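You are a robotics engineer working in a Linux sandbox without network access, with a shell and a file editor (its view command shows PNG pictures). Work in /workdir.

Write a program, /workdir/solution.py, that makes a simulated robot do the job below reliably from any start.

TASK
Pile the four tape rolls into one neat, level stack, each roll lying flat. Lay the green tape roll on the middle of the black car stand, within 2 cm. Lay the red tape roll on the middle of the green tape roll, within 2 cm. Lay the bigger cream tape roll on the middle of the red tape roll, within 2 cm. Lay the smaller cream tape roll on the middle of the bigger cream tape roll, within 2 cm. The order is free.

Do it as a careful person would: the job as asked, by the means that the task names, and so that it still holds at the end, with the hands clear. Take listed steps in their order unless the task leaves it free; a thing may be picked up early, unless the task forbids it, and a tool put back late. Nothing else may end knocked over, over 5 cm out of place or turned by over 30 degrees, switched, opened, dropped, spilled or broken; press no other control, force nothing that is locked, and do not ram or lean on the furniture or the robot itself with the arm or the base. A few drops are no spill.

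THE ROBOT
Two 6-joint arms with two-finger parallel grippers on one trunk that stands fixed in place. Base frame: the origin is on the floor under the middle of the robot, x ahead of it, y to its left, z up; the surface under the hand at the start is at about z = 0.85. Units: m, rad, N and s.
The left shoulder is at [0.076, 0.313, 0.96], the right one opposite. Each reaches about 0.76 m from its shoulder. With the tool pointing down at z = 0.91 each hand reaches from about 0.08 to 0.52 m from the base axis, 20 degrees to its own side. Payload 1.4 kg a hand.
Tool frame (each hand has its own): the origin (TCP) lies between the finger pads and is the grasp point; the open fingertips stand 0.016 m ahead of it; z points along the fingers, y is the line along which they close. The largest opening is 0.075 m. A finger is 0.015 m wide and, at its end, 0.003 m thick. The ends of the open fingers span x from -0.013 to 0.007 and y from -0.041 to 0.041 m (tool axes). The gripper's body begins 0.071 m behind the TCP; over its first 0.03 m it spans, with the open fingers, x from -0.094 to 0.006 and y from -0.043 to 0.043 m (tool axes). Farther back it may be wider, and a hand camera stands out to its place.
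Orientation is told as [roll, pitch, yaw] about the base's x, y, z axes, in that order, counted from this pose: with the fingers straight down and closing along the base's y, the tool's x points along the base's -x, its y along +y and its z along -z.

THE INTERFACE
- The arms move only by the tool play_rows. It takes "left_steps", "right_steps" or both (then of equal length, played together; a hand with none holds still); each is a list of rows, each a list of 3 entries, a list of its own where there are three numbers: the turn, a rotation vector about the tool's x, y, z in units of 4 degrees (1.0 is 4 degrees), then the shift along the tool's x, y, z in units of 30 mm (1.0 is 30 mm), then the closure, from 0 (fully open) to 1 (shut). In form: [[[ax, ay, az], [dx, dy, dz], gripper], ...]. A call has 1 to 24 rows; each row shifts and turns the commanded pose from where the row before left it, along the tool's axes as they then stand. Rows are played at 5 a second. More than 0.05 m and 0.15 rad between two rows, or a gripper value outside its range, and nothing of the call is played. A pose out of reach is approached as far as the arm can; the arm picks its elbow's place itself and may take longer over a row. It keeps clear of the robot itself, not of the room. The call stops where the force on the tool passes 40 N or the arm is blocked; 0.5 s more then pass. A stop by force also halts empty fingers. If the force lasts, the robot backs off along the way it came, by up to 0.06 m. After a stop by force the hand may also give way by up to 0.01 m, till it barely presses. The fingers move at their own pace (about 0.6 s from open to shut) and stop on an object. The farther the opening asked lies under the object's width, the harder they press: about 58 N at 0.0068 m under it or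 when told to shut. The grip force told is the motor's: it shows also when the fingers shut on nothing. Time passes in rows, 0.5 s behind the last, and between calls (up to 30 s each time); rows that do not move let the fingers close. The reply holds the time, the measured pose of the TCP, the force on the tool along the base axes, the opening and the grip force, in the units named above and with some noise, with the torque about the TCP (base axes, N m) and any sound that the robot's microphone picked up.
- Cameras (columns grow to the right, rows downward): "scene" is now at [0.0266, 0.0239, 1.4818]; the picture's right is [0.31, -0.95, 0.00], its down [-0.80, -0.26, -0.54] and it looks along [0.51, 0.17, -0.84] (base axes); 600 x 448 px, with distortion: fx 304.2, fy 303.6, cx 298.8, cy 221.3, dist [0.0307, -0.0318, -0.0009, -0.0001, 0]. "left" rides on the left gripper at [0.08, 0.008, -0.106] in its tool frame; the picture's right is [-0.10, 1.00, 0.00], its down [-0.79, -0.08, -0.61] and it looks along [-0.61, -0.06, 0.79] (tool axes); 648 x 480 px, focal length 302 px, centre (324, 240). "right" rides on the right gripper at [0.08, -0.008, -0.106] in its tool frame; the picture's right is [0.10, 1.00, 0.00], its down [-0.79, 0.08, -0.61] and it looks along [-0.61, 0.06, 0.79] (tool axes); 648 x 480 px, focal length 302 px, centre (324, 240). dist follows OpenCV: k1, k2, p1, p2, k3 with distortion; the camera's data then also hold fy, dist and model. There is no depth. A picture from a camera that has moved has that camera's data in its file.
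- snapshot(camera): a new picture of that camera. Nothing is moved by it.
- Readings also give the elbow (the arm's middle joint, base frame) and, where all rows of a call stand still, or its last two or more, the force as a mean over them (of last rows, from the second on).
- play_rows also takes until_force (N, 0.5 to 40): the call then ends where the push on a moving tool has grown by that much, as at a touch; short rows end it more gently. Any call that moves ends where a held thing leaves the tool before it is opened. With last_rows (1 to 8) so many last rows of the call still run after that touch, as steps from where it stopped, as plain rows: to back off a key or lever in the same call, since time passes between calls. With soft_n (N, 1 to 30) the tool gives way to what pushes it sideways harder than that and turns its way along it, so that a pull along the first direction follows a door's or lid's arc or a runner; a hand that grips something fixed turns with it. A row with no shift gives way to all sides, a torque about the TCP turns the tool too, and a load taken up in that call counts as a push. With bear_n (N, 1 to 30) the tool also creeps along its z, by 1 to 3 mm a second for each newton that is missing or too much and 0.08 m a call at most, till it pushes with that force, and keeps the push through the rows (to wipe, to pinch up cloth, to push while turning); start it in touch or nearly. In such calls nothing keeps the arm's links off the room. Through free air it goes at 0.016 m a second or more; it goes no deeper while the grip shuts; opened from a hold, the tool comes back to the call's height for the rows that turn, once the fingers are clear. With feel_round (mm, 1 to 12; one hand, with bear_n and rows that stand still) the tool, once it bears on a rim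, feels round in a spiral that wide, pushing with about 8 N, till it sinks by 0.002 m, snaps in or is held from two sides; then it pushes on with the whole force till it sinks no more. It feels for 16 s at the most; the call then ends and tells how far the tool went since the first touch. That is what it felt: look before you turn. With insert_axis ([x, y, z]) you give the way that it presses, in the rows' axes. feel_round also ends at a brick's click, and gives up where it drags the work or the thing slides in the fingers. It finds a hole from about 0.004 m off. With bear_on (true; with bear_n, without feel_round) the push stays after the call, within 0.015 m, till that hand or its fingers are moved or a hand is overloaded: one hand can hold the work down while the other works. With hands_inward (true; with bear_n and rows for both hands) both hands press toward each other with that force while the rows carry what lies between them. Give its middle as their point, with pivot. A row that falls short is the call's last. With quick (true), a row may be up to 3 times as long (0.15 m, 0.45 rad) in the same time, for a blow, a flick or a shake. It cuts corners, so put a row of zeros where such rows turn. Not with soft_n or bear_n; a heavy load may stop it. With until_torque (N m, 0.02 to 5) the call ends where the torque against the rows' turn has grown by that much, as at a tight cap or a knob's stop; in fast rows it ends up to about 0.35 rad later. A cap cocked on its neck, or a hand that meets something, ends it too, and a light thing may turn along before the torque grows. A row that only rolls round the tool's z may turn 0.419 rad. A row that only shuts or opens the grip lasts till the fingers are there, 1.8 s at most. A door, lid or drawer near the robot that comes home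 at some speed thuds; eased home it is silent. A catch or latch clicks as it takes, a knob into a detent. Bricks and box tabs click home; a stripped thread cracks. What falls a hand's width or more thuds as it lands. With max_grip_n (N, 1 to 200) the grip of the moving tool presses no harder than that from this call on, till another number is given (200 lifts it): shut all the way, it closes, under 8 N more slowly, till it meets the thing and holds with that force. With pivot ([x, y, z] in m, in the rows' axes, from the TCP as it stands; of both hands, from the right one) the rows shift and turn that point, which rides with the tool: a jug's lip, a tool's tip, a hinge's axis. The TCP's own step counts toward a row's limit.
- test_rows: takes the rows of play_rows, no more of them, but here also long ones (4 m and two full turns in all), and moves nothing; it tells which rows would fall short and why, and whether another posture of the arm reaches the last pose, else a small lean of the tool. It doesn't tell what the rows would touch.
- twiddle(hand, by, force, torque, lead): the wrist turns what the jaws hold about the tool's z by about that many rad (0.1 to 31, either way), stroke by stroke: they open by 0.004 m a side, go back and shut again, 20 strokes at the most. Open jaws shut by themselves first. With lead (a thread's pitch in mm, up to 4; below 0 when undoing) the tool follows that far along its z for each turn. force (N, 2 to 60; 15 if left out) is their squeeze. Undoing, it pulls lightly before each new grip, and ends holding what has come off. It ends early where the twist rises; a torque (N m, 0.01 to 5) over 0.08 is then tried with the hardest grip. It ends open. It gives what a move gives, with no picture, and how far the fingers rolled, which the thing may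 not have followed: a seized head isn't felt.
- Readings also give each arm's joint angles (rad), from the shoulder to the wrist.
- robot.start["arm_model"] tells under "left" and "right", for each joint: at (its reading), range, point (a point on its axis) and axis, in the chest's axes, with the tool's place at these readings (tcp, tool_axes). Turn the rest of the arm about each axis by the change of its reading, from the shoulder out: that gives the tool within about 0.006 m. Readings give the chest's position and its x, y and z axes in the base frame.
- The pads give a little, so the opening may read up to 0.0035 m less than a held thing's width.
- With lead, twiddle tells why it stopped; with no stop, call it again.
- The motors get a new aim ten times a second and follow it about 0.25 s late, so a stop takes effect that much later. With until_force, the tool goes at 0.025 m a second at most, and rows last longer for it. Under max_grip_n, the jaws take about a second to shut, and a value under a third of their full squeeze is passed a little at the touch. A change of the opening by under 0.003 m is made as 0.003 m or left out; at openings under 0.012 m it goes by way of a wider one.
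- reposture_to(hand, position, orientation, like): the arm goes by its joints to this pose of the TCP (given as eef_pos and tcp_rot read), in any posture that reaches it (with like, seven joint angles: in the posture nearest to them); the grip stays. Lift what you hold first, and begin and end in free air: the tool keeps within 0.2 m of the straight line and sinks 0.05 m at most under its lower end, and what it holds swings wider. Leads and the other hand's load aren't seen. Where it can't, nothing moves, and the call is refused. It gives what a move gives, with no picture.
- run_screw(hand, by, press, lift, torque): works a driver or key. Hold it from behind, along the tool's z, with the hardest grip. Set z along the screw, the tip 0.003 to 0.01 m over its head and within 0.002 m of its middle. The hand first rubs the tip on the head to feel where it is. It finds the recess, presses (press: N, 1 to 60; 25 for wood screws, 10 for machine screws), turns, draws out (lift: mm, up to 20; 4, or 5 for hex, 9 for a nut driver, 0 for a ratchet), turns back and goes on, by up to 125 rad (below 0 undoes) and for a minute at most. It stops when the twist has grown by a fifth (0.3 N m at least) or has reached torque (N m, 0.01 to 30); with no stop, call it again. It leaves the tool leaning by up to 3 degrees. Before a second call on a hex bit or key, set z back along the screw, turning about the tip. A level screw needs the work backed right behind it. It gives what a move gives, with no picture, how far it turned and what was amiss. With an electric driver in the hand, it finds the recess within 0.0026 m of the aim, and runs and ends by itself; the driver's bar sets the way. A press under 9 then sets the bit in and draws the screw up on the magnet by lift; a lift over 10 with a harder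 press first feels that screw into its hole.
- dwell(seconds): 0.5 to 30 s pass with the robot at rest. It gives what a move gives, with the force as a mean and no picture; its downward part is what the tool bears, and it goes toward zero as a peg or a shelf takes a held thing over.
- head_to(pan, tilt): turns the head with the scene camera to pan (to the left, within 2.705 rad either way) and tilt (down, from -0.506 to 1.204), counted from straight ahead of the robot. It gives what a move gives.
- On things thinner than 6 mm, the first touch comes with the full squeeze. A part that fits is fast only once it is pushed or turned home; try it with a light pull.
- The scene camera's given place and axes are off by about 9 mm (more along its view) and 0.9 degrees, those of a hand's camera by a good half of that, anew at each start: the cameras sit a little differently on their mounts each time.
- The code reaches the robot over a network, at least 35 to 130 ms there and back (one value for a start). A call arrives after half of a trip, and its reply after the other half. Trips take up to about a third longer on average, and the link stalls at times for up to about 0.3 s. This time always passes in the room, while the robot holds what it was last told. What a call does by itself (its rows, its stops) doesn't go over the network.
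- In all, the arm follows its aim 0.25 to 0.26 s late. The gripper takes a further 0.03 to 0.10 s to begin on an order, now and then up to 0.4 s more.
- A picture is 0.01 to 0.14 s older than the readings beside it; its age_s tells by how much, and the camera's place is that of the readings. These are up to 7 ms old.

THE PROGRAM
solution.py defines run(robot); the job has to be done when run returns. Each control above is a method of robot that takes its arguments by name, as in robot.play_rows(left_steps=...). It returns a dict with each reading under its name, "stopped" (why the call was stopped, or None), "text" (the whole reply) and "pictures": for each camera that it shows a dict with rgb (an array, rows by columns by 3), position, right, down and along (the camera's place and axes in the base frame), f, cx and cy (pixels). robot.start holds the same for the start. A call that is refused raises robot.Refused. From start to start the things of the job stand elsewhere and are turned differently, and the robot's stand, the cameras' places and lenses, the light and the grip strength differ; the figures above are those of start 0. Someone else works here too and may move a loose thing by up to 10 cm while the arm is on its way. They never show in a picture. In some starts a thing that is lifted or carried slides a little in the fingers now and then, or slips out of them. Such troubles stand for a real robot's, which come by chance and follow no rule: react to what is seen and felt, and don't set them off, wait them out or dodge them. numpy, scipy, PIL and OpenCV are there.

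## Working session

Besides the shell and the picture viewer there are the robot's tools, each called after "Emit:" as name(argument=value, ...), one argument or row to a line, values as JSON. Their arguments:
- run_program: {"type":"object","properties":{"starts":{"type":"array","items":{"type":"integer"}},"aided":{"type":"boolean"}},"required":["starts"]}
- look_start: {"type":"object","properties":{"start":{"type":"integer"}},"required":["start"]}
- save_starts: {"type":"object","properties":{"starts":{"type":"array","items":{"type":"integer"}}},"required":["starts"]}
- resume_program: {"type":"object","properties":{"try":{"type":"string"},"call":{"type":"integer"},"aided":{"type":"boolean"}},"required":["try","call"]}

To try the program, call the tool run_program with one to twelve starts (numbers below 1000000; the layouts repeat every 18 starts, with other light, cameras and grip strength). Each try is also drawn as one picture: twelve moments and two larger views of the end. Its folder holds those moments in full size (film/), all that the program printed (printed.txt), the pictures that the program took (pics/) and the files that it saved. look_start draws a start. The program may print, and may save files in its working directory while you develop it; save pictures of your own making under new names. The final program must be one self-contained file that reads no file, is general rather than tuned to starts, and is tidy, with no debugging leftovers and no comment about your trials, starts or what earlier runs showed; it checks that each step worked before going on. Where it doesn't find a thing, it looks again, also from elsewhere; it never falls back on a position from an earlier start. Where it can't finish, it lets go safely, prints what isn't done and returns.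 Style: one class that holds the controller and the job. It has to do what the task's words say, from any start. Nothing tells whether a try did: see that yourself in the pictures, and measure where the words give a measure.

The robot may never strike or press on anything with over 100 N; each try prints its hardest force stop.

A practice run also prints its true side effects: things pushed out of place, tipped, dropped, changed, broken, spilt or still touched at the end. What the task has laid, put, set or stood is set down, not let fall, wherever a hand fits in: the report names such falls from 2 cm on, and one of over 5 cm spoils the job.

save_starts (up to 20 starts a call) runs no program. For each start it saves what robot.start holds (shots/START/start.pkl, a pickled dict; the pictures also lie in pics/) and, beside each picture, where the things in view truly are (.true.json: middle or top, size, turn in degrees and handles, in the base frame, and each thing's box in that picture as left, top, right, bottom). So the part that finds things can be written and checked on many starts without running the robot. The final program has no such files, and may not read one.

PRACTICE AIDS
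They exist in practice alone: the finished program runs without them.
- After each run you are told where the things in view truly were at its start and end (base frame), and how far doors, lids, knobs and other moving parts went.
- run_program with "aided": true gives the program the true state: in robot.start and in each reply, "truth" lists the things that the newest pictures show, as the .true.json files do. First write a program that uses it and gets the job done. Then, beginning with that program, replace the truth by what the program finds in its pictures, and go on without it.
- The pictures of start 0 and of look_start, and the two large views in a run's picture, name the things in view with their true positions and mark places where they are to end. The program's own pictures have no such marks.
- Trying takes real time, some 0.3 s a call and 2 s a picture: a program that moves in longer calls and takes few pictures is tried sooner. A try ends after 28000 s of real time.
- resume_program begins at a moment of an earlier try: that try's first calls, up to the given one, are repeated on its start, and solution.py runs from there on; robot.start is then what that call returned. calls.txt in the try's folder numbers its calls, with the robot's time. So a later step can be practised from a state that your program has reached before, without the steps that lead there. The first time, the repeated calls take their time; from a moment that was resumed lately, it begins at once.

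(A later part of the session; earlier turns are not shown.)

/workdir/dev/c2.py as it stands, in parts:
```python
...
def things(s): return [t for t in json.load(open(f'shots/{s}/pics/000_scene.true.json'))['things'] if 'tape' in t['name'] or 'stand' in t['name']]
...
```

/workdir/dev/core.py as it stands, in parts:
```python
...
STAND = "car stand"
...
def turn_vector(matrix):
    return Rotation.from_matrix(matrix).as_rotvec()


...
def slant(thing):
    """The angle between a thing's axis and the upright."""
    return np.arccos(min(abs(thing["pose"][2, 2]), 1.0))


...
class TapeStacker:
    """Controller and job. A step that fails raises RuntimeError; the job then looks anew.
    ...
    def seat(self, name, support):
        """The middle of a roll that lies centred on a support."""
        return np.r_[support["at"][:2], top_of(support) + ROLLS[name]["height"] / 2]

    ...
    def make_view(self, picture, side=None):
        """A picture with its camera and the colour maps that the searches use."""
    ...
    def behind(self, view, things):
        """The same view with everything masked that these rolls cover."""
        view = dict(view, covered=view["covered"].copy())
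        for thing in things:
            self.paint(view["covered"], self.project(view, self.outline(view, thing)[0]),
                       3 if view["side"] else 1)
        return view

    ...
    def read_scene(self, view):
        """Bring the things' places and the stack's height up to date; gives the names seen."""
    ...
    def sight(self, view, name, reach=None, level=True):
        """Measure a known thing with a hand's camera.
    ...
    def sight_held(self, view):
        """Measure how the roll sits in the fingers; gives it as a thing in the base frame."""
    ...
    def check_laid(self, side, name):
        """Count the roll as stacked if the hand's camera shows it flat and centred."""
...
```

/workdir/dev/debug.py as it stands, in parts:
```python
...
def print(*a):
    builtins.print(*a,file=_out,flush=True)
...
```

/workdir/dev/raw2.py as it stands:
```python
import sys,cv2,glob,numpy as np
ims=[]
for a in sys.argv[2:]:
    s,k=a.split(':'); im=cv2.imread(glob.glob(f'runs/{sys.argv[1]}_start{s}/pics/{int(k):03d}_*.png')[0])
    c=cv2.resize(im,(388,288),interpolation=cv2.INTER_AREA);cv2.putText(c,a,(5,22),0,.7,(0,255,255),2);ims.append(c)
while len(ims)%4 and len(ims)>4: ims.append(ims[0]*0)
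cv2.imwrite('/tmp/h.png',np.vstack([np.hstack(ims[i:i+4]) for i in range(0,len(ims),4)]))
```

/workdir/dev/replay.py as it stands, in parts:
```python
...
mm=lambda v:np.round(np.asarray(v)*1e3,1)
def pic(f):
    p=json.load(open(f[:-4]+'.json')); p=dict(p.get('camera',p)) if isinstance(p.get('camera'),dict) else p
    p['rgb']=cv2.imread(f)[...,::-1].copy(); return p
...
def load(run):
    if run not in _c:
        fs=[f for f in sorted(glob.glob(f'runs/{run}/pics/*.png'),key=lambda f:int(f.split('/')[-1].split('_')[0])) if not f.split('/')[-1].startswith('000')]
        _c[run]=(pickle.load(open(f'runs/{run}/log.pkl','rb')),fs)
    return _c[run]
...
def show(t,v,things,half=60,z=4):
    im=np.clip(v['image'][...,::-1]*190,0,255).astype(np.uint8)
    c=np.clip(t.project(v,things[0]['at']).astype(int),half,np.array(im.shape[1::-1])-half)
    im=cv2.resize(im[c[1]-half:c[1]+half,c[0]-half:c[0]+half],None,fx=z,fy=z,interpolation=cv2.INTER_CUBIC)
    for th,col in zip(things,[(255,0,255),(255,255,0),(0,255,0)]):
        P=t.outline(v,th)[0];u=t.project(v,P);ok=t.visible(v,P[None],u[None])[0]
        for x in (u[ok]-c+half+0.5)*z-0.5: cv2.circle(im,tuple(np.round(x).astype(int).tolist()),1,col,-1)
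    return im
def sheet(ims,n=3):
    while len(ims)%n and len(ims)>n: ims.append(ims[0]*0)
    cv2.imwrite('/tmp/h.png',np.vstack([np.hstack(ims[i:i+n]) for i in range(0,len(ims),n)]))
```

View /tmp/h1.png

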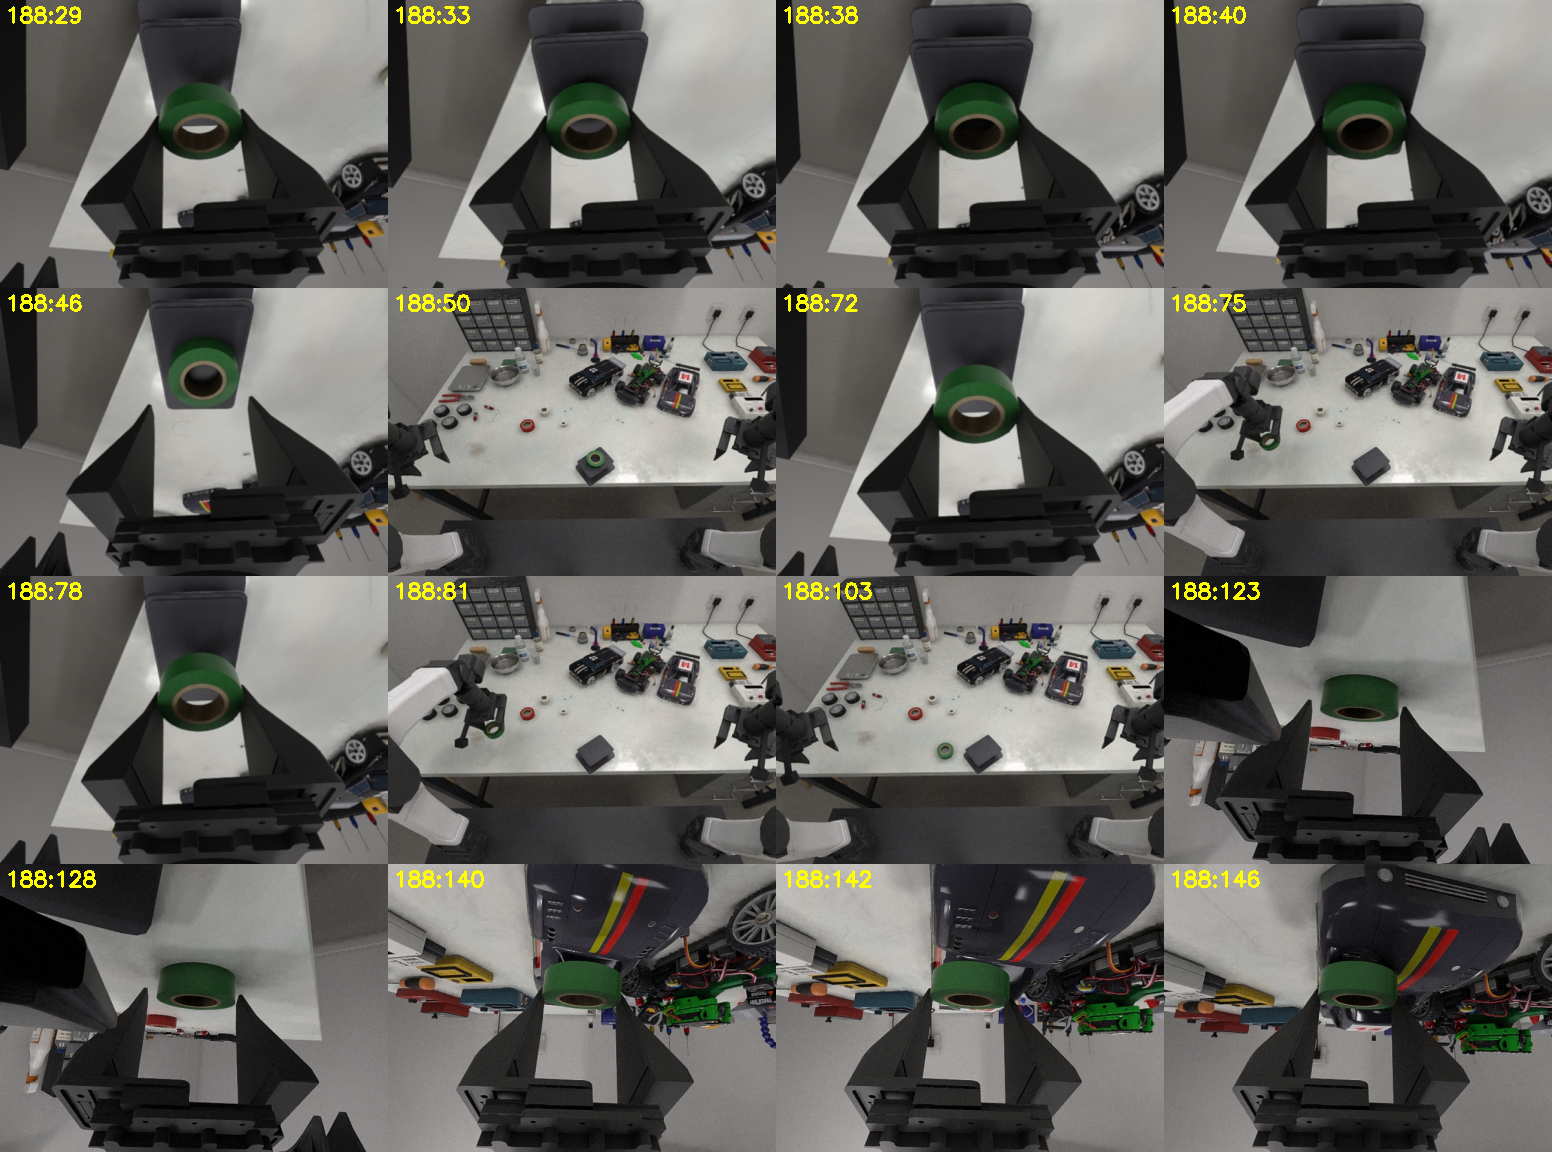

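```bash
cd /workdir && python dev/raw2.py 027 188:132 188:136 188:150 188:166 188:168 188:173 188:179 188:185 188:190 188:196 188:214 188:236 188:255 188:263 188:271 188:277 188:294 188:301 188:304 188:309 && cp /tmp/h.png /tmp/h2.png; cat runs/027_start188/pics/046_left.json; cat build.sh; ls src dev
```

```text
{"position": [0.2834, 0.0354, 1.0547], "right": [0.8355, 0.5493, 0.0145], "down": [0.3361, -0.5316, 0.7774], "along": [0.4347, -0.6447, -0.6288], "f": 301.7, "cx": 324.0, "cy": 240.0, "age_s": 0.066}cd /workdir; cat src/a_head.py src/b_motion.py src/c_vision.py src/d_job.py > dev/core.py
if [ "$1" = final ]; then cp dev/core.py solution.py; else cat dev/core.py dev/debug.py > solution.py; fi
python3 -m py_compile solution.py
dev:
base.py
c1.py
c2.py
calib.py
core.py
debug.py
drops.py
err.py
exp1.py
exp2.py
exp3.py
exp4.py
exp5.py
exp6.py
exp7.py
kin.py
lead.py
mont.py
raw.py
raw2.py
replay.py
slides.py
smoke.py
sum.py
t1.py
t10.py
t11.py
t12.py
t13.py
t14.py
t15.py
t16.py
t17.py
t2.py
t20.py
t21.py
t22.py
t23.py
t3.py
t30.py
t31.py
t32.py
t33.py
t34.py
t35.py
t36.py
t37.py
t38.py
t39.py
t4.py
t40.py
t41.py
t42.py
t43.py
t44.py
t45.py
t46.py
t47.py
t48.py
t49.py
t5.py
t6.py
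t7.py
t8.py
t9.py

src:
a_head.py
b_motion.py
c_vision.py
d_job.py
```

View /tmp/h2.png

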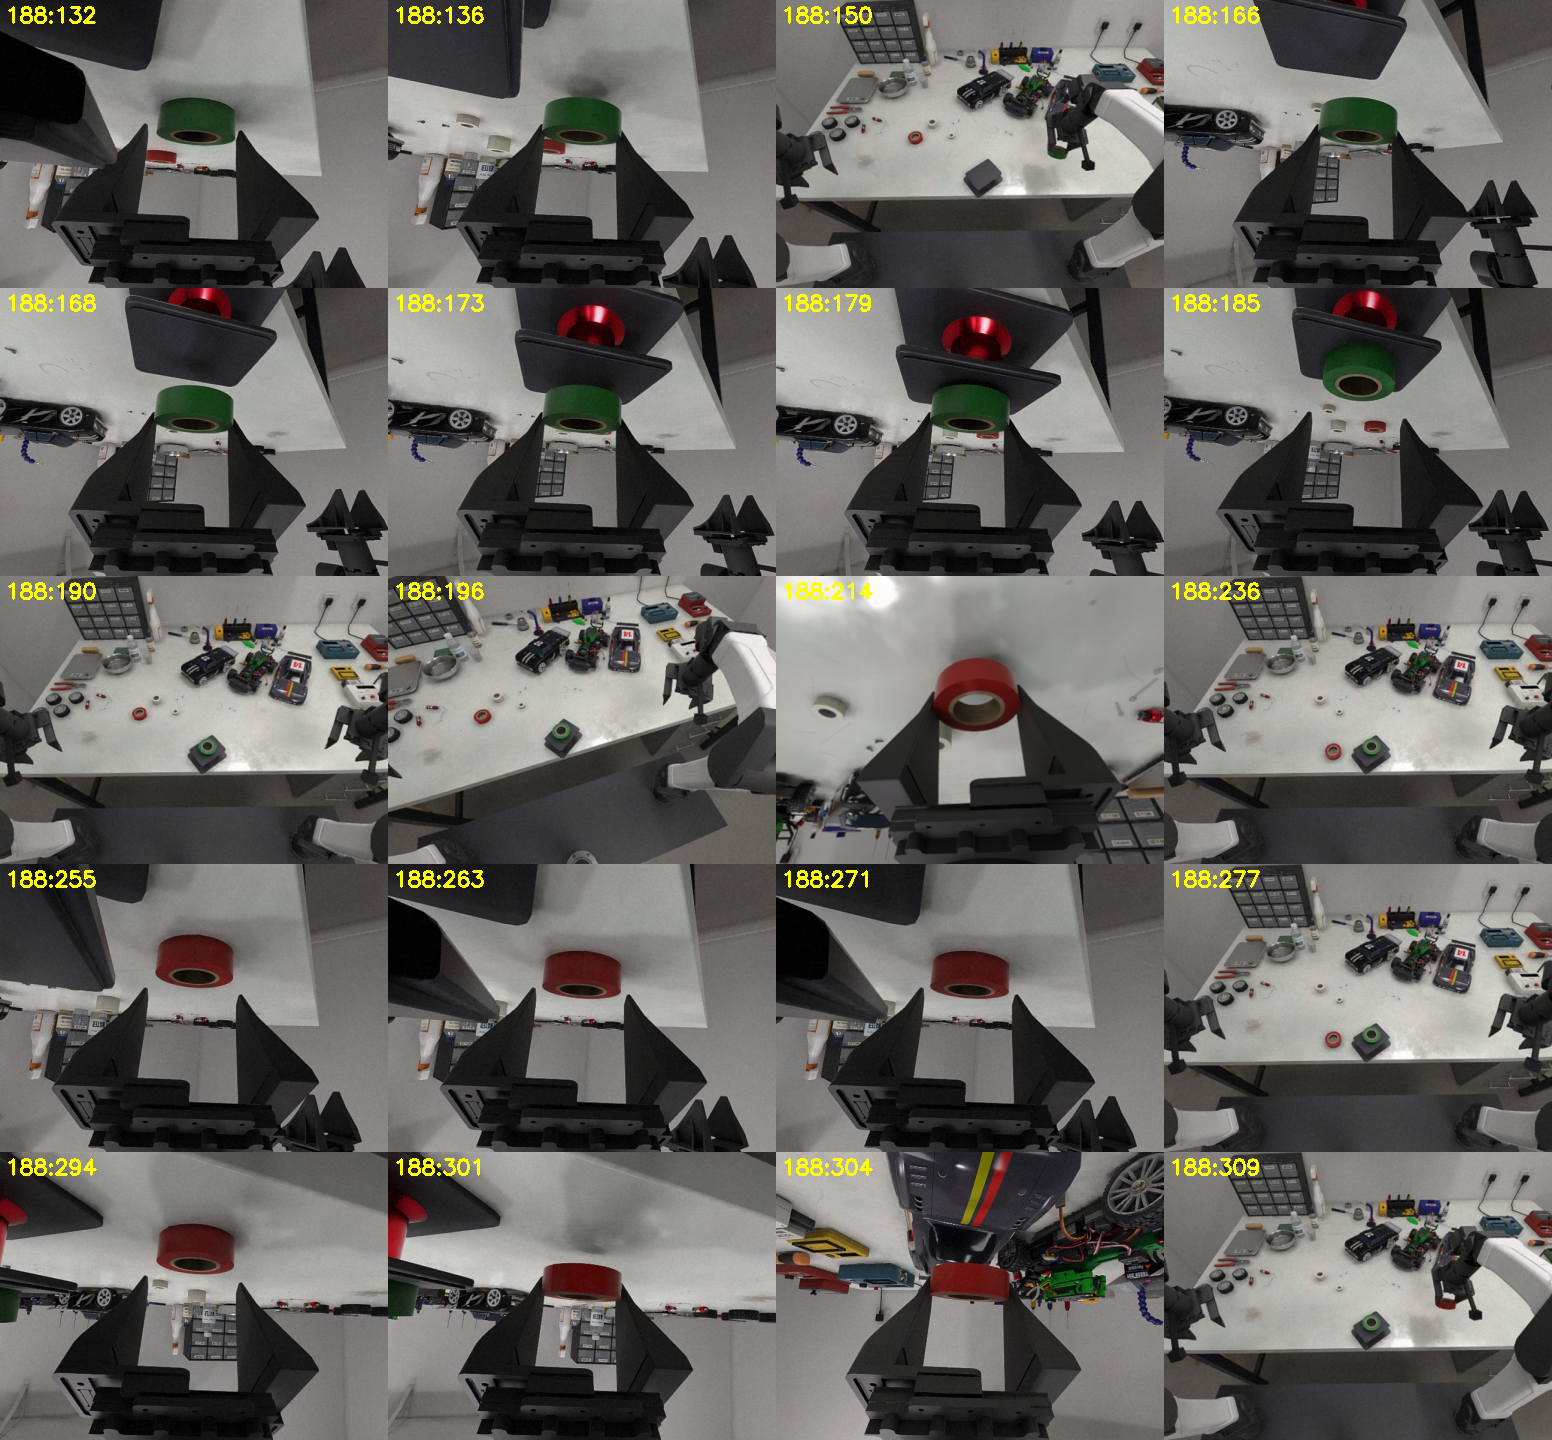

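Emit:
save_starts(
  starts=[188],
)

```text
shots/188: start.pkl, pics/000_scene.true.json, pics/000_right.true.json, pics/000_left.true.json
```

```bash
cd /workdir && cat dev/debug.py && cat dev/t48.py && cat dev/t49.py && cat dev/t38.py && cat dev/t32.py && ls runs | sed 's/_start.*//' | uniq -c; ls shots | tr '\n' ' '; nproc
```

```text
# ---------------- development only
import pickle, time, builtins, traceback
_out=open('out.txt','w')
def print(*a):
    builtins.print(*a,file=_out,flush=True)
np.set_printoptions(precision=4,suppress=True,linewidth=170)
class Spy:
    def __init__(s,r): s.r=r; s.start=r.start; s.Refused=r.Refused; s.n=0; s.truth=r.start.get('truth')
    def __getattr__(s,k):
        def f(**kw):
            o=getattr(s.r,k)(**kw); s.n+=1
            if o.get('truth'): s.truth=o['truth']
            for l in o['text'].split('\n'):
                if not l.startswith(('left_','right_','time','chest','head pan','taken','left joints','right joints')): print('   !!',s.n,l[:230])
            if o.get('stopped'): print('   !! stopped',o['stopped'])
            return o
        return f
mm=lambda v:np.round(np.asarray(v)*1e3,1)
class Debug(TapeStacker):
    log=[];k=0
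    def look(s,c):
        v=super().look(c); s.k+=1; v['k']=s.k; v['drawn']=np.clip(v['image'][...,::-1]*190,0,255).astype(np.uint8).copy()
        tr=[(t['name'][:1],*t['centre']) for t in (s.robot.truth or []) if 'tape' in t['name'] or 'stand' in t['name']]
        print(f" #{s.k} call {s.robot.n} t={s.state['time']:.0f} {c}", (f"tcp {v['tcp']} F {s.state[c+'_force']} gap {v['gap']}" if c!='scene' else tr))
        s.log.append(dict(k=s.k,cam=c,state={k:x for k,x in s.state.items() if k not in('pictures','truth')},hands=pickle.loads(pickle.dumps(s.hands)),held=pickle.loads(pickle.dumps(s.held)),things=pickle.loads(pickle.dumps(s.things)),stack=list(s.stack),shifts=list(s.scene_shifts),truth=s.robot.truth))
        s.draw(v,None); return v
    def draw(s,v,t,col=(255,0,255)):
        if t:
            P=s.outline(v,t)[0];u=s.project(v,P);ok=s.visible(v,P[None],u[None])[0]
            for x in u[ok]: cv2.circle(v['drawn'],tuple(np.round(x).astype(int).tolist()),0,col)
        cv2.putText(v['drawn'],str(v['k']),(5,25),0,0.8,(0,255,255),2)
        cv2.imwrite('v%03d.jpg'%v['k'],v['drawn'])
    def sight(s,v,name,reach=None,**kw):
        k=s.things[name]['at']; t=super().sight(v,name,reach,**kw); s.draw(v,t)
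        h=s.hands[v['side']]
        print(f"    {name}: {t['at']} d {mm(t['at']-k)} sl {np.degrees(slant(t)):.0f} sup {t['support']:.2f} shown {t['shown']:.2f} sc {t.get('score',0):.2f} lean {np.degrees(turn_vector(h['lean'])).round(1)}", ('mount %s'%mm(h['mount_shifts'][-1]) if reach and h['mount_shifts'] else ''))
        return t
    def sight_held(s,v):
        t=super().sight_held(v); s.draw(v,t,(255,255,0))
        print(f"    held {t['at']} in tool {mm(s.held['at'])} n {s.held['pose'][:,2].round(3)} tilt {np.degrees(np.arccos(t['pose'][2,2])):.1f} sup {t['support']:.2f}")
        return t
    def read_scene(s,v):
        seen=super().read_scene(v)
        for n in seen: s.draw(v,s.things[n])
        print('    scene',len(s.stack),' | '.join(f"{n[:5]} {s.things[n]['at'].round(3)} {s.things[n].get('score',0):.2f}/{s.things[n].get('support',0):.2f}" for n in [STAND]+ORDER if n in seen))
        return seen
    def plan_pick(s,name,sides):
        r=super().plan_pick(name,sides); print('  plan',name,r[0],'tilt %.0f'%np.degrees(np.arccos(-r[1][2,2])),'swing %.0f'%np.degrees(np.arctan2(r[1][1,2],r[1][0,2])-s.bearing(r[0],s.things[name]['at']))); return r
    def plan_place(s,side,name,aside):
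        r=super().plan_place(side,name,aside); print('  place',r); return r
    def nudge(s,side,position,axes,**kw):
        n=s.robot.n; super().nudge(side,position,axes,**kw); e=s.read_pose(side)[0]-position
        print(f"    nudge {s.robot.n-n} err {mm(e)} spare {s.posture(side,*s.pose(side))[0]*1e3:.0f} F {s.state[side+'_force']}")
    def drag_nearer(s,side,name):
        print('  !! drag',side,name); super().drag_nearer(side,name)
    def tip_over(s,side,name,axes):
        print('  !! topple',side,name,s.things[name]['pose'][:,2].round(2)); super().tip_over(side,name,axes)
    plays=[]
    def play(s,side,aims):
        a0=s.hands[side]['aim'];r0=s.read_pose(side);q0=s.state[side+'_joint angles']
        try: super().play(side,aims)
        finally: s.plays.append((side,len(aims),a0,r0,aims,s.read_pose(side),s.state[side+'_force'],q0,s.state[side+'_joint angles'],s.robot.n,bool(s.held)))
    def set_gap(s,side,g):
        super().set_gap(side,g); print('  gap',g,'->',s.gap(side),s.state[side+'_grasp_force'])
MAX_ROUNDS=9
def run(robot):
    d=Debug(Spy(robot))
    try: d.do_job()
    except Exception: print(traceback.format_exc()); raise
    finally: pickle.dump(d.log,open('log.pkl','wb')); pickle.dump(d.plays,open('plays.pkl','wb'))
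import sys
src=open('dev/replay.py').read().replace("dev/core.py",sys.argv[1]); exec(src)
ref=pickle.load(open('/tmp/stand_ref.pkl','rb'))
ref.pop(('025_start125',8)); ref.pop(('019_start55',10))
rng=np.random.default_rng(5); E={0:[],1:[]}
for (run,k),b in ref.items():
    t,v0,l=at(run,k); r=t.sight_held(v0); vb0=t.behind(v0,[r]); up=turn_between(b['pose'][:,2],UP)
    for mode in (0,1):
        R=turn(rng.normal(0,0.025,3))@up
        v=dict(vb0,tool=R@vb0['tool'],axes=R@vb0['axes'],position=vb0['tcp']+R@(vb0['position']-vb0['tcp']))
        true=vb0['tcp']+R@(b['at']-vb0['tcp']); a=rng.uniform(0,7)
        off=rng.normal(0,0.008,3) if mode==0 else 0.018*np.array([np.cos(a),np.sin(a),0])
        kn=dict(name=STAND,at=true+off,pose=turn(UP*rng.normal(0,0.05))@up@b['pose'])
        if mode: kn=t.fit(v,kn,0.012,0.04)
        t.things[STAND]=kn
        try: f=t.sight(v,STAND,None if mode else 0.045,level=False); E[mode].append((apart(f['at'],true),run,k))
        except RuntimeError: E[mode].append((9,run,k))
for m in E:
    A=np.array([e[0] for e in E[m]]); print(sys.argv[1],m,len(A),'lost',(A==9).sum(),'wrong',((A>0.008)&(A<9)).sum(),np.percentile(A*1e3,[50,90,95]).round(1),[(r,k,round(e*1e3)) for e,r,k in E[m] if e>0.008][:12])
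import sys,os,io,contextlib
src=open('dev/replay.py').read().replace("dev/core.py",sys.argv[1]); exec(src)
out={}
for run in sorted(os.listdir('runs')):
    if not os.path.exists(f'runs/{run}/log.pkl') or int(run[:3])<15: continue
    L,fs=load(run)
    if len(L)!=len(fs): continue
    for k in range(2,len(L)+1):
        p,l=L[k-2],L[k-1]
        if p['held'] and not l['held'] and l['cam']==p['cam']!='scene' and p['held']['name']==ORDER[len(l['stack'])]:
            t,v,l=at(run,k); t.look=lambda c:v; n=p['held']['name']; buf=io.StringIO()
            try:
                with contextlib.redirect_stdout(buf): t.check_laid(l['cam'],n)
                m=t.stack[-1]-(t.stack[-2] if len(t.stack)>1 else 0); out[run,k]=(n,m[:2])
            except RuntimeError as e: out[run,k]=(n,str(e))
            T=L[-1]['truth']
            if T and len(L[-1]['stack'])==4 and not isinstance(out[run,k][1],str):
                T=sorted([np.array(x['centre']) for x in T if 'tape' in x['name'] or 'stand' in x['name']],key=lambda c:c[2]); i=ORDER.index(n)
                if len(T)==5: out[run,k]+=((T[i+1]-T[i])[:2],)
print(sys.argv[1],len(out),[(k,o[1]) for k,o in out.items() if isinstance(o[1],str)])
for n in ORDER:
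    e=[np.linalg.norm(o[1]-o[2]) for o in out.values() if o[0]==n and len(o)==3]; print('  ',n,len(e),(np.percentile(e,[50,90,100])*1e3).round(1))
exec(open('dev/replay.py').read())
ims=[]
for s,k0,ks,name,below in ((114,20,(79,83,87,92),'red roll','green roll'),(125,7,(52,57,62,64,69),'green roll',STAND)):
    t,v,l=at(f'025_start{s}',k0)
    t.state=dict(t.state)
    for k in ks:
        last=k==ks[-1]
        if last: 
            t.things[name]=dict(name=name,at=t.seat(name,t.things[below]),pose=np.eye(3)); t.held=None; t.state['left_finger_gap']=0.075
        v=t.make_view(pic(f'runs/024_start{s}/pics/{k:03d}_left.png'),'left')
        try:
            r=t.sight(v,name,0.016,level=False) if last else t.sight_held(v)
            vb=t.behind(v,[r]); f=t.fit(vb,t.things[below],0.004,0.012)
            print(s,k,v['tcp'],r['at'],'%.2f'%r['support'],'| plain fit',f['at'],'%.2f %.2f'%(f['support'],f['shown']))
            b=t.sight(vb,below,0.045 if k==ks[0] else None,level=not last)
            print('      ',b['at'],'%.2f %.2f'%(b['support'],b['shown']))
        except RuntimeError as e: print('      ',e); b=f
        im=show(t,vb,[b,r],half=190,z=1); cv2.putText(im,f'{s} {k}',(5,22),0,.7,(0,255,255),2); ims.append(im)
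    if s==114: ims.append(im*0)
sheet(ims,5)
exec(open('dev/replay.py').read())
N='small cream roll'
rng=np.random.default_rng(0)
t,v,l=at('025_start122',44)
t.state=dict(t.state); t.state['right_finger_gap']=0.0545
P=lambda k:t.make_view(pic(f'runs/024_start122/pics/{k:03d}_right.png'),'right')
for k in (190,195,199,201):
    v=P(k); th=t.sight(v,N,0.045 if k==190 else None)
print(mm(t.hands['right']['mount_shifts']))
tool=v['tool']; H=dict(side='right',name=N,troubles=0,pose=tool.T@th['pose'],at=tool.T@(th['at']-v['tcp'])*[1,0,1])
t.held=dict(H)
ks=(204,208,211,215,221,225,227,229,234)
t.state['right_finger_gap']=0.0262
V={k:P(k) for k in ks}
for i in range(24):
  t.held=dict(H,at=H['at']+rng.normal(0,0.001,3)*[1,0,1],pose=turn([0,rng.normal(0,0.015),0])@H['pose'])
  gap=rng.uniform(0.0255,0.0268); out=[]
  for k in ks:
    v=dict(V[k],gap=gap+rng.normal(0,0.0002))
    try: r=t.sight_held(v)
    except RuntimeError as e: out.append('X'); continue
    a=mm(t.held['at']); out.append('%5.1f %4.1f %2.0f %.2f'%(a[0],a[2],np.degrees(np.arctan2(-t.held['pose'][0,2],-t.held['pose'][2,2])),r['support']))
  print('%.4f'%gap,' |'.join(out[:6]))
      1 002
      1 003
      2 004
      4 005
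      4 006
      1 007
      1 008
      1 009
      1 010
     10 011
      2 012
     10 013
     10 014
      8 015
      4 016
      3 017
      1 018
     12 019
      1 020
      1 021
      1 022
      1 023
     10 024
      3 025
     12 026
     12 027
0 1 10 11 12 13 14 15 16 17 188 2 3 4 5 6 7 8 9 2
```

```bash
cd /workdir && cat > dev/t50.py <<'E'
import sys
src=open('dev/replay.py').read().replace("dev/core.py",sys.argv[1] if len(sys.argv)>1 else 'dev/core.py'); exec(src)
st=pickle.load(open('shots/188/start.pkl','rb'))
R=types.SimpleNamespace(start=st)
t=TapeStacker(R); t.state=dict(st)
def P(k,gap=None):
    f=glob.glob(f'runs/027_start188/pics/{k:03d}_*.png')[0]; c=f[:-4].split('_')[-1]
    if gap: t.state[c+'_finger_gap']=gap
    v=t.make_view(pic(f),None if c=='scene' else c)
    if c=='scene' and t.scene_shifts: v['position']=v['position']+np.median(t.scene_shifts,axis=0)
    return v
def info(x): return f"{x['at']} yaw {np.degrees(np.arctan2(x['pose'][1,0],x['pose'][0,0]))%180:.0f} sl {np.degrees(slant(x)):.1f} sup {x['support']:.2f} shown {x['shown']:.2f} edges {x['edges']} sc {x.get('score',0):.2f}"
ims=[];SAVE={}
def rec(k,v,things):
    im=show(t,v,things,half=190,z=1); cv2.putText(im,f'{k}',(5,22),0,.7,(0,255,255),2); ims.append(im)
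def grab(side,name,ks):
    for k in ks:
        v=P(k,0.075); th=t.sight(v,name,0.045 if k==ks[0] else None); print(k,name,info(th))
    tool=v['tool']; t.held=dict(side=side,name=name,troubles=0,pose=tool.T@th['pose'],at=tool.T@(th['at']-v['tcp'])*[1,0,1])
def over(k,reach):
    v=P(k,0.0595); r=t.sight_held(v); vb=t.behind(v,[r]); SAVE[k]=(vb,copy.deepcopy(t.things),copy.deepcopy(t.hands))
    try: b=t.sight(vb,STAND,reach); print(k,info(b))
    except RuntimeError as e: print(k,e); b=t.things[STAND]
    rec(k,vb,[b,r])
def scene(k):
    v=P(k); t.read_scene(v); print(k,'scene',info(t.things[STAND]))
G='green roll'
scene(7); grab('left',G,(11,13,17,20,22)); t.sight_held(P(26,0.0595))
over(29,0.045); over(33,None); over(38,None); over(40,None)
t.things[G]=dict(name=G,at=t.seat(G,t.things[STAND]),pose=np.eye(3)); t.held=None
v=P(46,0.075); t.look=lambda c:v; SAVE[46]=(v,copy.deepcopy(t.things),copy.deepcopy(t.hands))
try: t.check_laid('left',G)
except RuntimeError as e: print(e)
print(46,info(t.things[G]),'|',info(t.things[STAND])); rec(46,t.behind(v,[t.things[G]]),[t.things[STAND],t.things[G]])
scene(50); grab('left',G,(54,60,64,66)); t.sight_held(P(70,0.0595))
over(72,0.045); scene(75); over(78,0.045); scene(81)
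t.held=None; scene(103)
grab('right',G,(107,112,115,119,123,128,132)); t.sight_held(P(136,0.0595))
over(140,0.045); over(142,0.045); over(146,None)
print(mm(t.hands['left']['mount_shifts']),np.degrees(turn_vector(t.hands['left']['lean'])))
sheet(ims,4); pickle.dump(SAVE,open('/tmp/s188.pkl','wb'))
E
python dev/t50.py
```

```text
7 scene [ 0.3417 -0.0511  0.9021] yaw 126 sl 0.0 sup 1.00 shown 1.00 edges 65 sc 0.85Traceback (most recent call last):
  File "/workdir/dev/t50.py", line 28, in <module>
    scene(7); grab('left',G,(11,13,17,20,22)); t.sight_held(P(26,0.0595))
              ~~~~^^^^^^^^^^^^^^^^^^^^^^^^^^^
  File "/workdir/dev/t50.py", line 18, in grab
    v=P(k,0.075); th=t.sight(v,name,0.045 if k==ks[0] else None); print(k,name,info(th))
                     ~~~~~~~^^^^^^^^^^^^^^^^^^^^^^^^^^^^^^^^^^^^
  File "<string>", line 1072, in sight
RuntimeError: the green roll is not where it was
```

View /tmp/h.png

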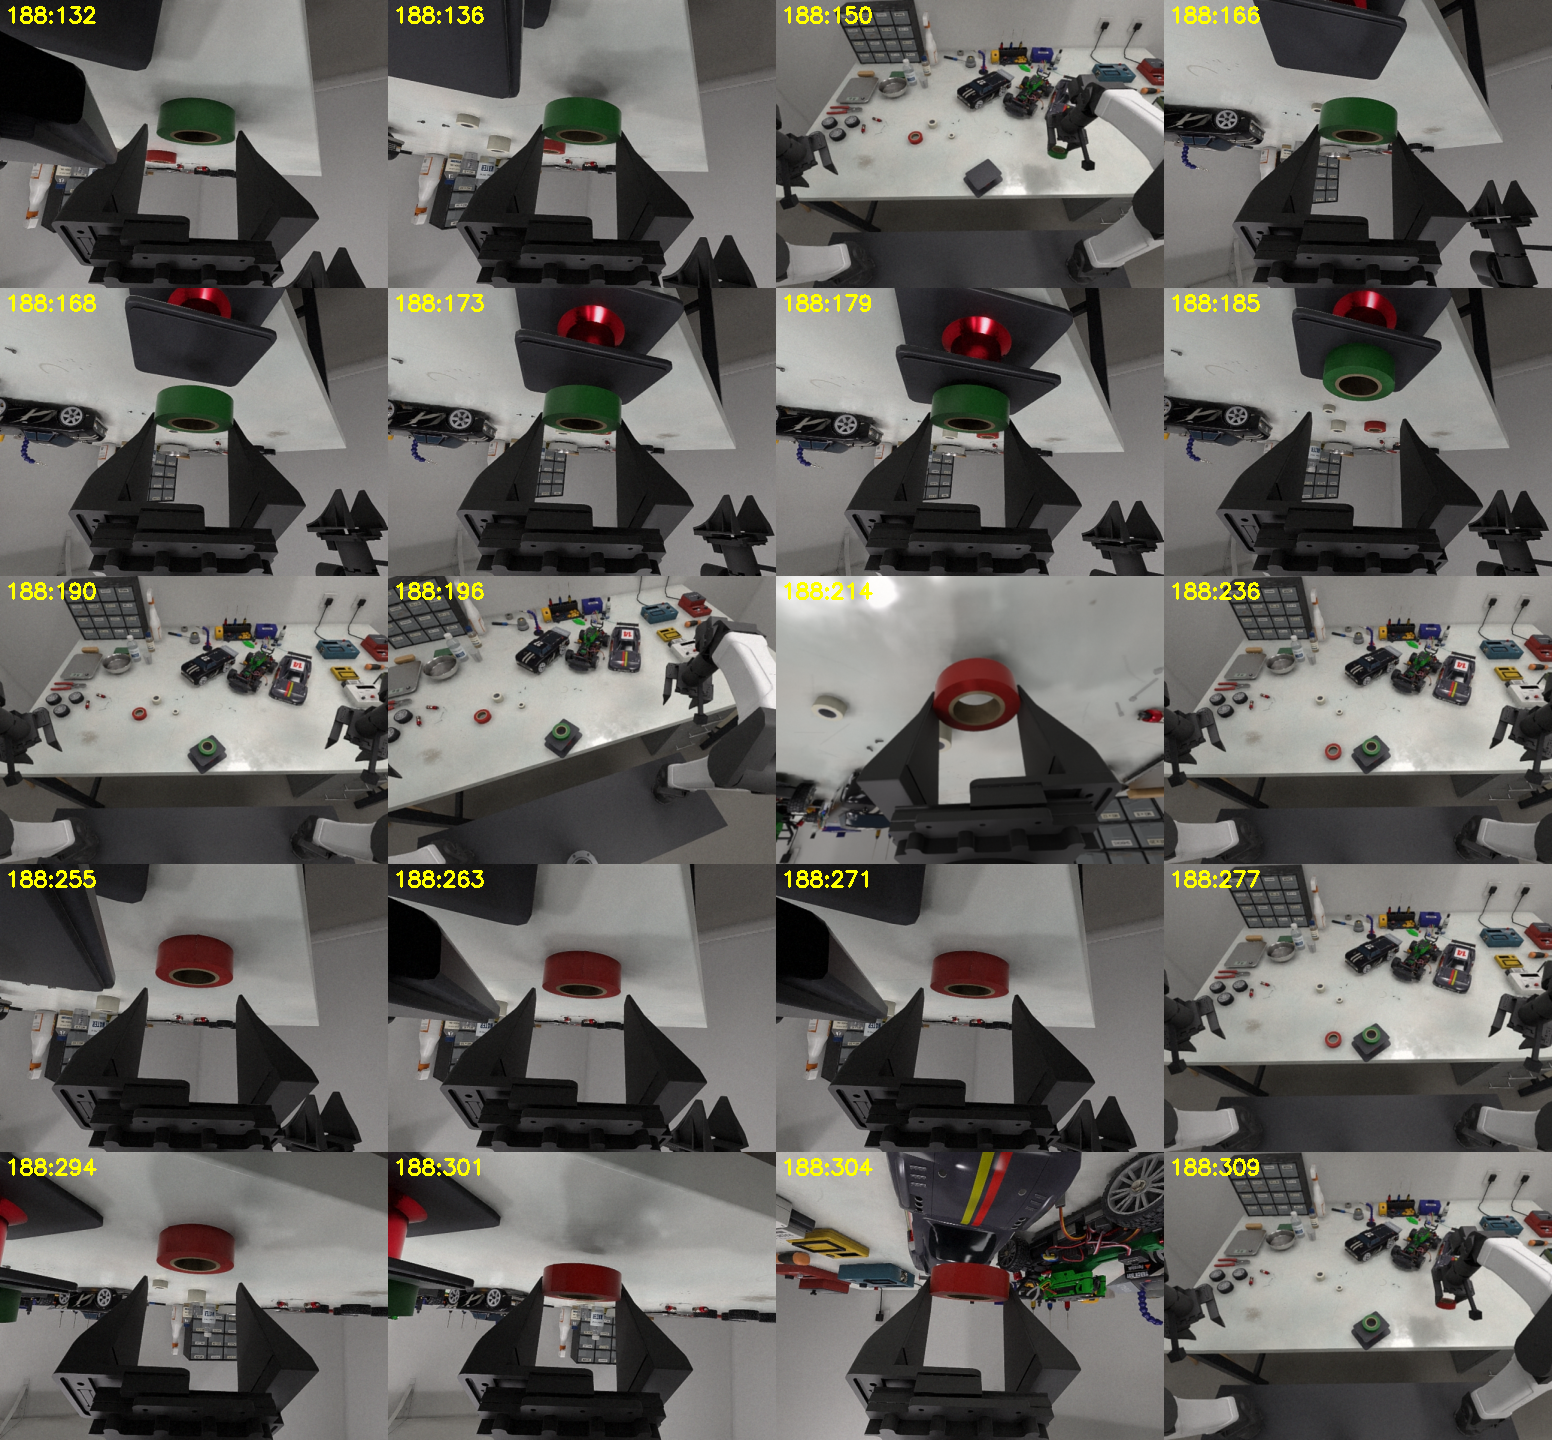

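```bash
cd /workdir && sed -i "s/scene(7); grab('left',G,(11,13,17,20,22))/scene(7); print(mm(t.hands['left']['mount_shifts'])); P(11,0.075); print(mm(t.hands['left']['mount_shifts'])); grab('left',G,(13,17,20,22))/" dev/t50.py && python dev/raw2.py 027 188:11 188:13 188:17 188:22 188:107 188:112 188:115 188:119 && cp /tmp/h.png /tmp/h1.png; python dev/t50.py
```

```text
7 scene [ 0.3417 -0.0511  0.9021] yaw 126 sl 0.0 sup 1.00 shown 1.00 edges 65 sc 0.85
[]
[[-8.  -6.5 -1.6]]
13 green roll [0.4011 0.2071 0.8564] yaw 0 sl 0.0 sup 0.93 shown 1.00 edges 178 sc 0.95
17 green roll [0.4019 0.207  0.8577] yaw 0 sl 0.0 sup 0.90 shown 1.00 edges 176 sc 0.95
20 green roll [0.4018 0.2071 0.8579] yaw 0 sl 0.0 sup 0.91 shown 1.00 edges 176 sc 0.95
22 green roll [0.4019 0.2073 0.8583] yaw 0 sl 0.0 sup 0.88 shown 1.00 edges 178 sc 0.95
29 [ 0.3387 -0.0546  0.9004] yaw 125 sl 0.0 sup 0.70 shown 0.34 edges 19 sc 0.47
33 [ 0.3459 -0.0522  0.897 ] yaw 124 sl 0.0 sup 0.90 shown 0.62 edges 42 sc 0.58
38 [ 0.3453 -0.0527  0.8975] yaw 124 sl 0.0 sup 0.88 shown 0.60 edges 41 sc 0.58
40 [ 0.3429 -0.0543  0.9051] yaw 124 sl 0.0 sup 0.80 shown 0.68 edges 54 sc 0.61
The green roll lies on the car stand, 2 mm off its middle.
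46 [ 0.3459 -0.0514  0.9135] yaw 0 sl 2.4 sup 0.96 shown 1.00 edges 178 sc 0.99 | [ 0.3443 -0.0516  0.9046] yaw 125 sl 0.8 sup 0.83 shown 0.63 edges 42 sc 0.61
50 scene [ 0.3431 -0.0529  0.9021] yaw 126 sl 0.0 sup 1.00 shown 0.89 edges 58 sc 0.85
54 green roll [ 0.3426 -0.0503  0.9123] yaw 180 sl 0.0 sup 0.97 shown 1.00 edges 178 sc 0.95
60 green roll [ 0.3435 -0.051   0.9132] yaw 180 sl 0.0 sup 0.97 shown 1.00 edges 178 sc 0.95
64 green roll [ 0.3436 -0.0511  0.9137] yaw 180 sl 0.0 sup 0.94 shown 1.00 edges 178 sc 0.95
66 green roll [ 0.3441 -0.0505  0.9137] yaw 180 sl 0.0 sup 0.94 shown 1.00 edges 176 sc 0.95
72 the car stand is not where it was
75 scene [ 0.341  -0.0522  0.902 ] yaw 126 sl 0.0 sup 1.00 shown 0.89 edges 58 sc 0.84
78 [ 0.3417 -0.0503  0.9068] yaw 124 sl 0.0 sup 0.84 shown 0.38 edges 25 sc 0.57
81 scene [ 0.3414 -0.0514  0.902 ] yaw 126 sl 0.0 sup 1.00 shown 0.89 edges 58 sc 0.83
The green roll is no longer seen in its place.
103 scene [ 0.3414 -0.0514  0.902 ] yaw 126 sl 0.0 sup 1.00 shown 0.89 edges 58 sc 0.83
107 green roll [0.3564 0.0978 0.8627] yaw 180 sl 0.0 sup 0.94 shown 1.00 edges 180 sc 0.94
112 green roll [0.3588 0.0964 0.8638] yaw 180 sl 0.0 sup 0.95 shown 1.00 edges 178 sc 0.94
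115 green roll [0.3597 0.0954 0.8634] yaw 180 sl 0.0 sup 0.96 shown 1.00 edges 178 sc 0.94
119 green roll [0.359  0.0958 0.8621] yaw 180 sl 0.0 sup 0.93 shown 1.00 edges 178 sc 0.94
123 green roll [0.3575 0.0969 0.8621] yaw 180 sl 0.0 sup 0.93 shown 1.00 edges 178 sc 0.94
128 green roll [0.3571 0.0971 0.862 ] yaw 180 sl 0.0 sup 0.94 shown 1.00 edges 178 sc 0.94
132 green roll [0.3574 0.0971 0.862 ] yaw 180 sl 0.0 sup 0.96 shown 1.00 edges 178 sc 0.94
140 the car stand is not where it was
142 the car stand is not where it was
146 the car stand is not where it was
[[-8.  -6.5 -1.6]
 [-7.7 -6.4 -1.7]
 [-7.8 -6.4 -1.9]
 [-7.8 -6.4 -1.8]
 [-7.7 -6.4 -1.7]
 [-7.8 -6.4 -1.6]
 [-7.6 -6.4 -1.8]] [ 0.2889 -0.5448 -0.1251]
```

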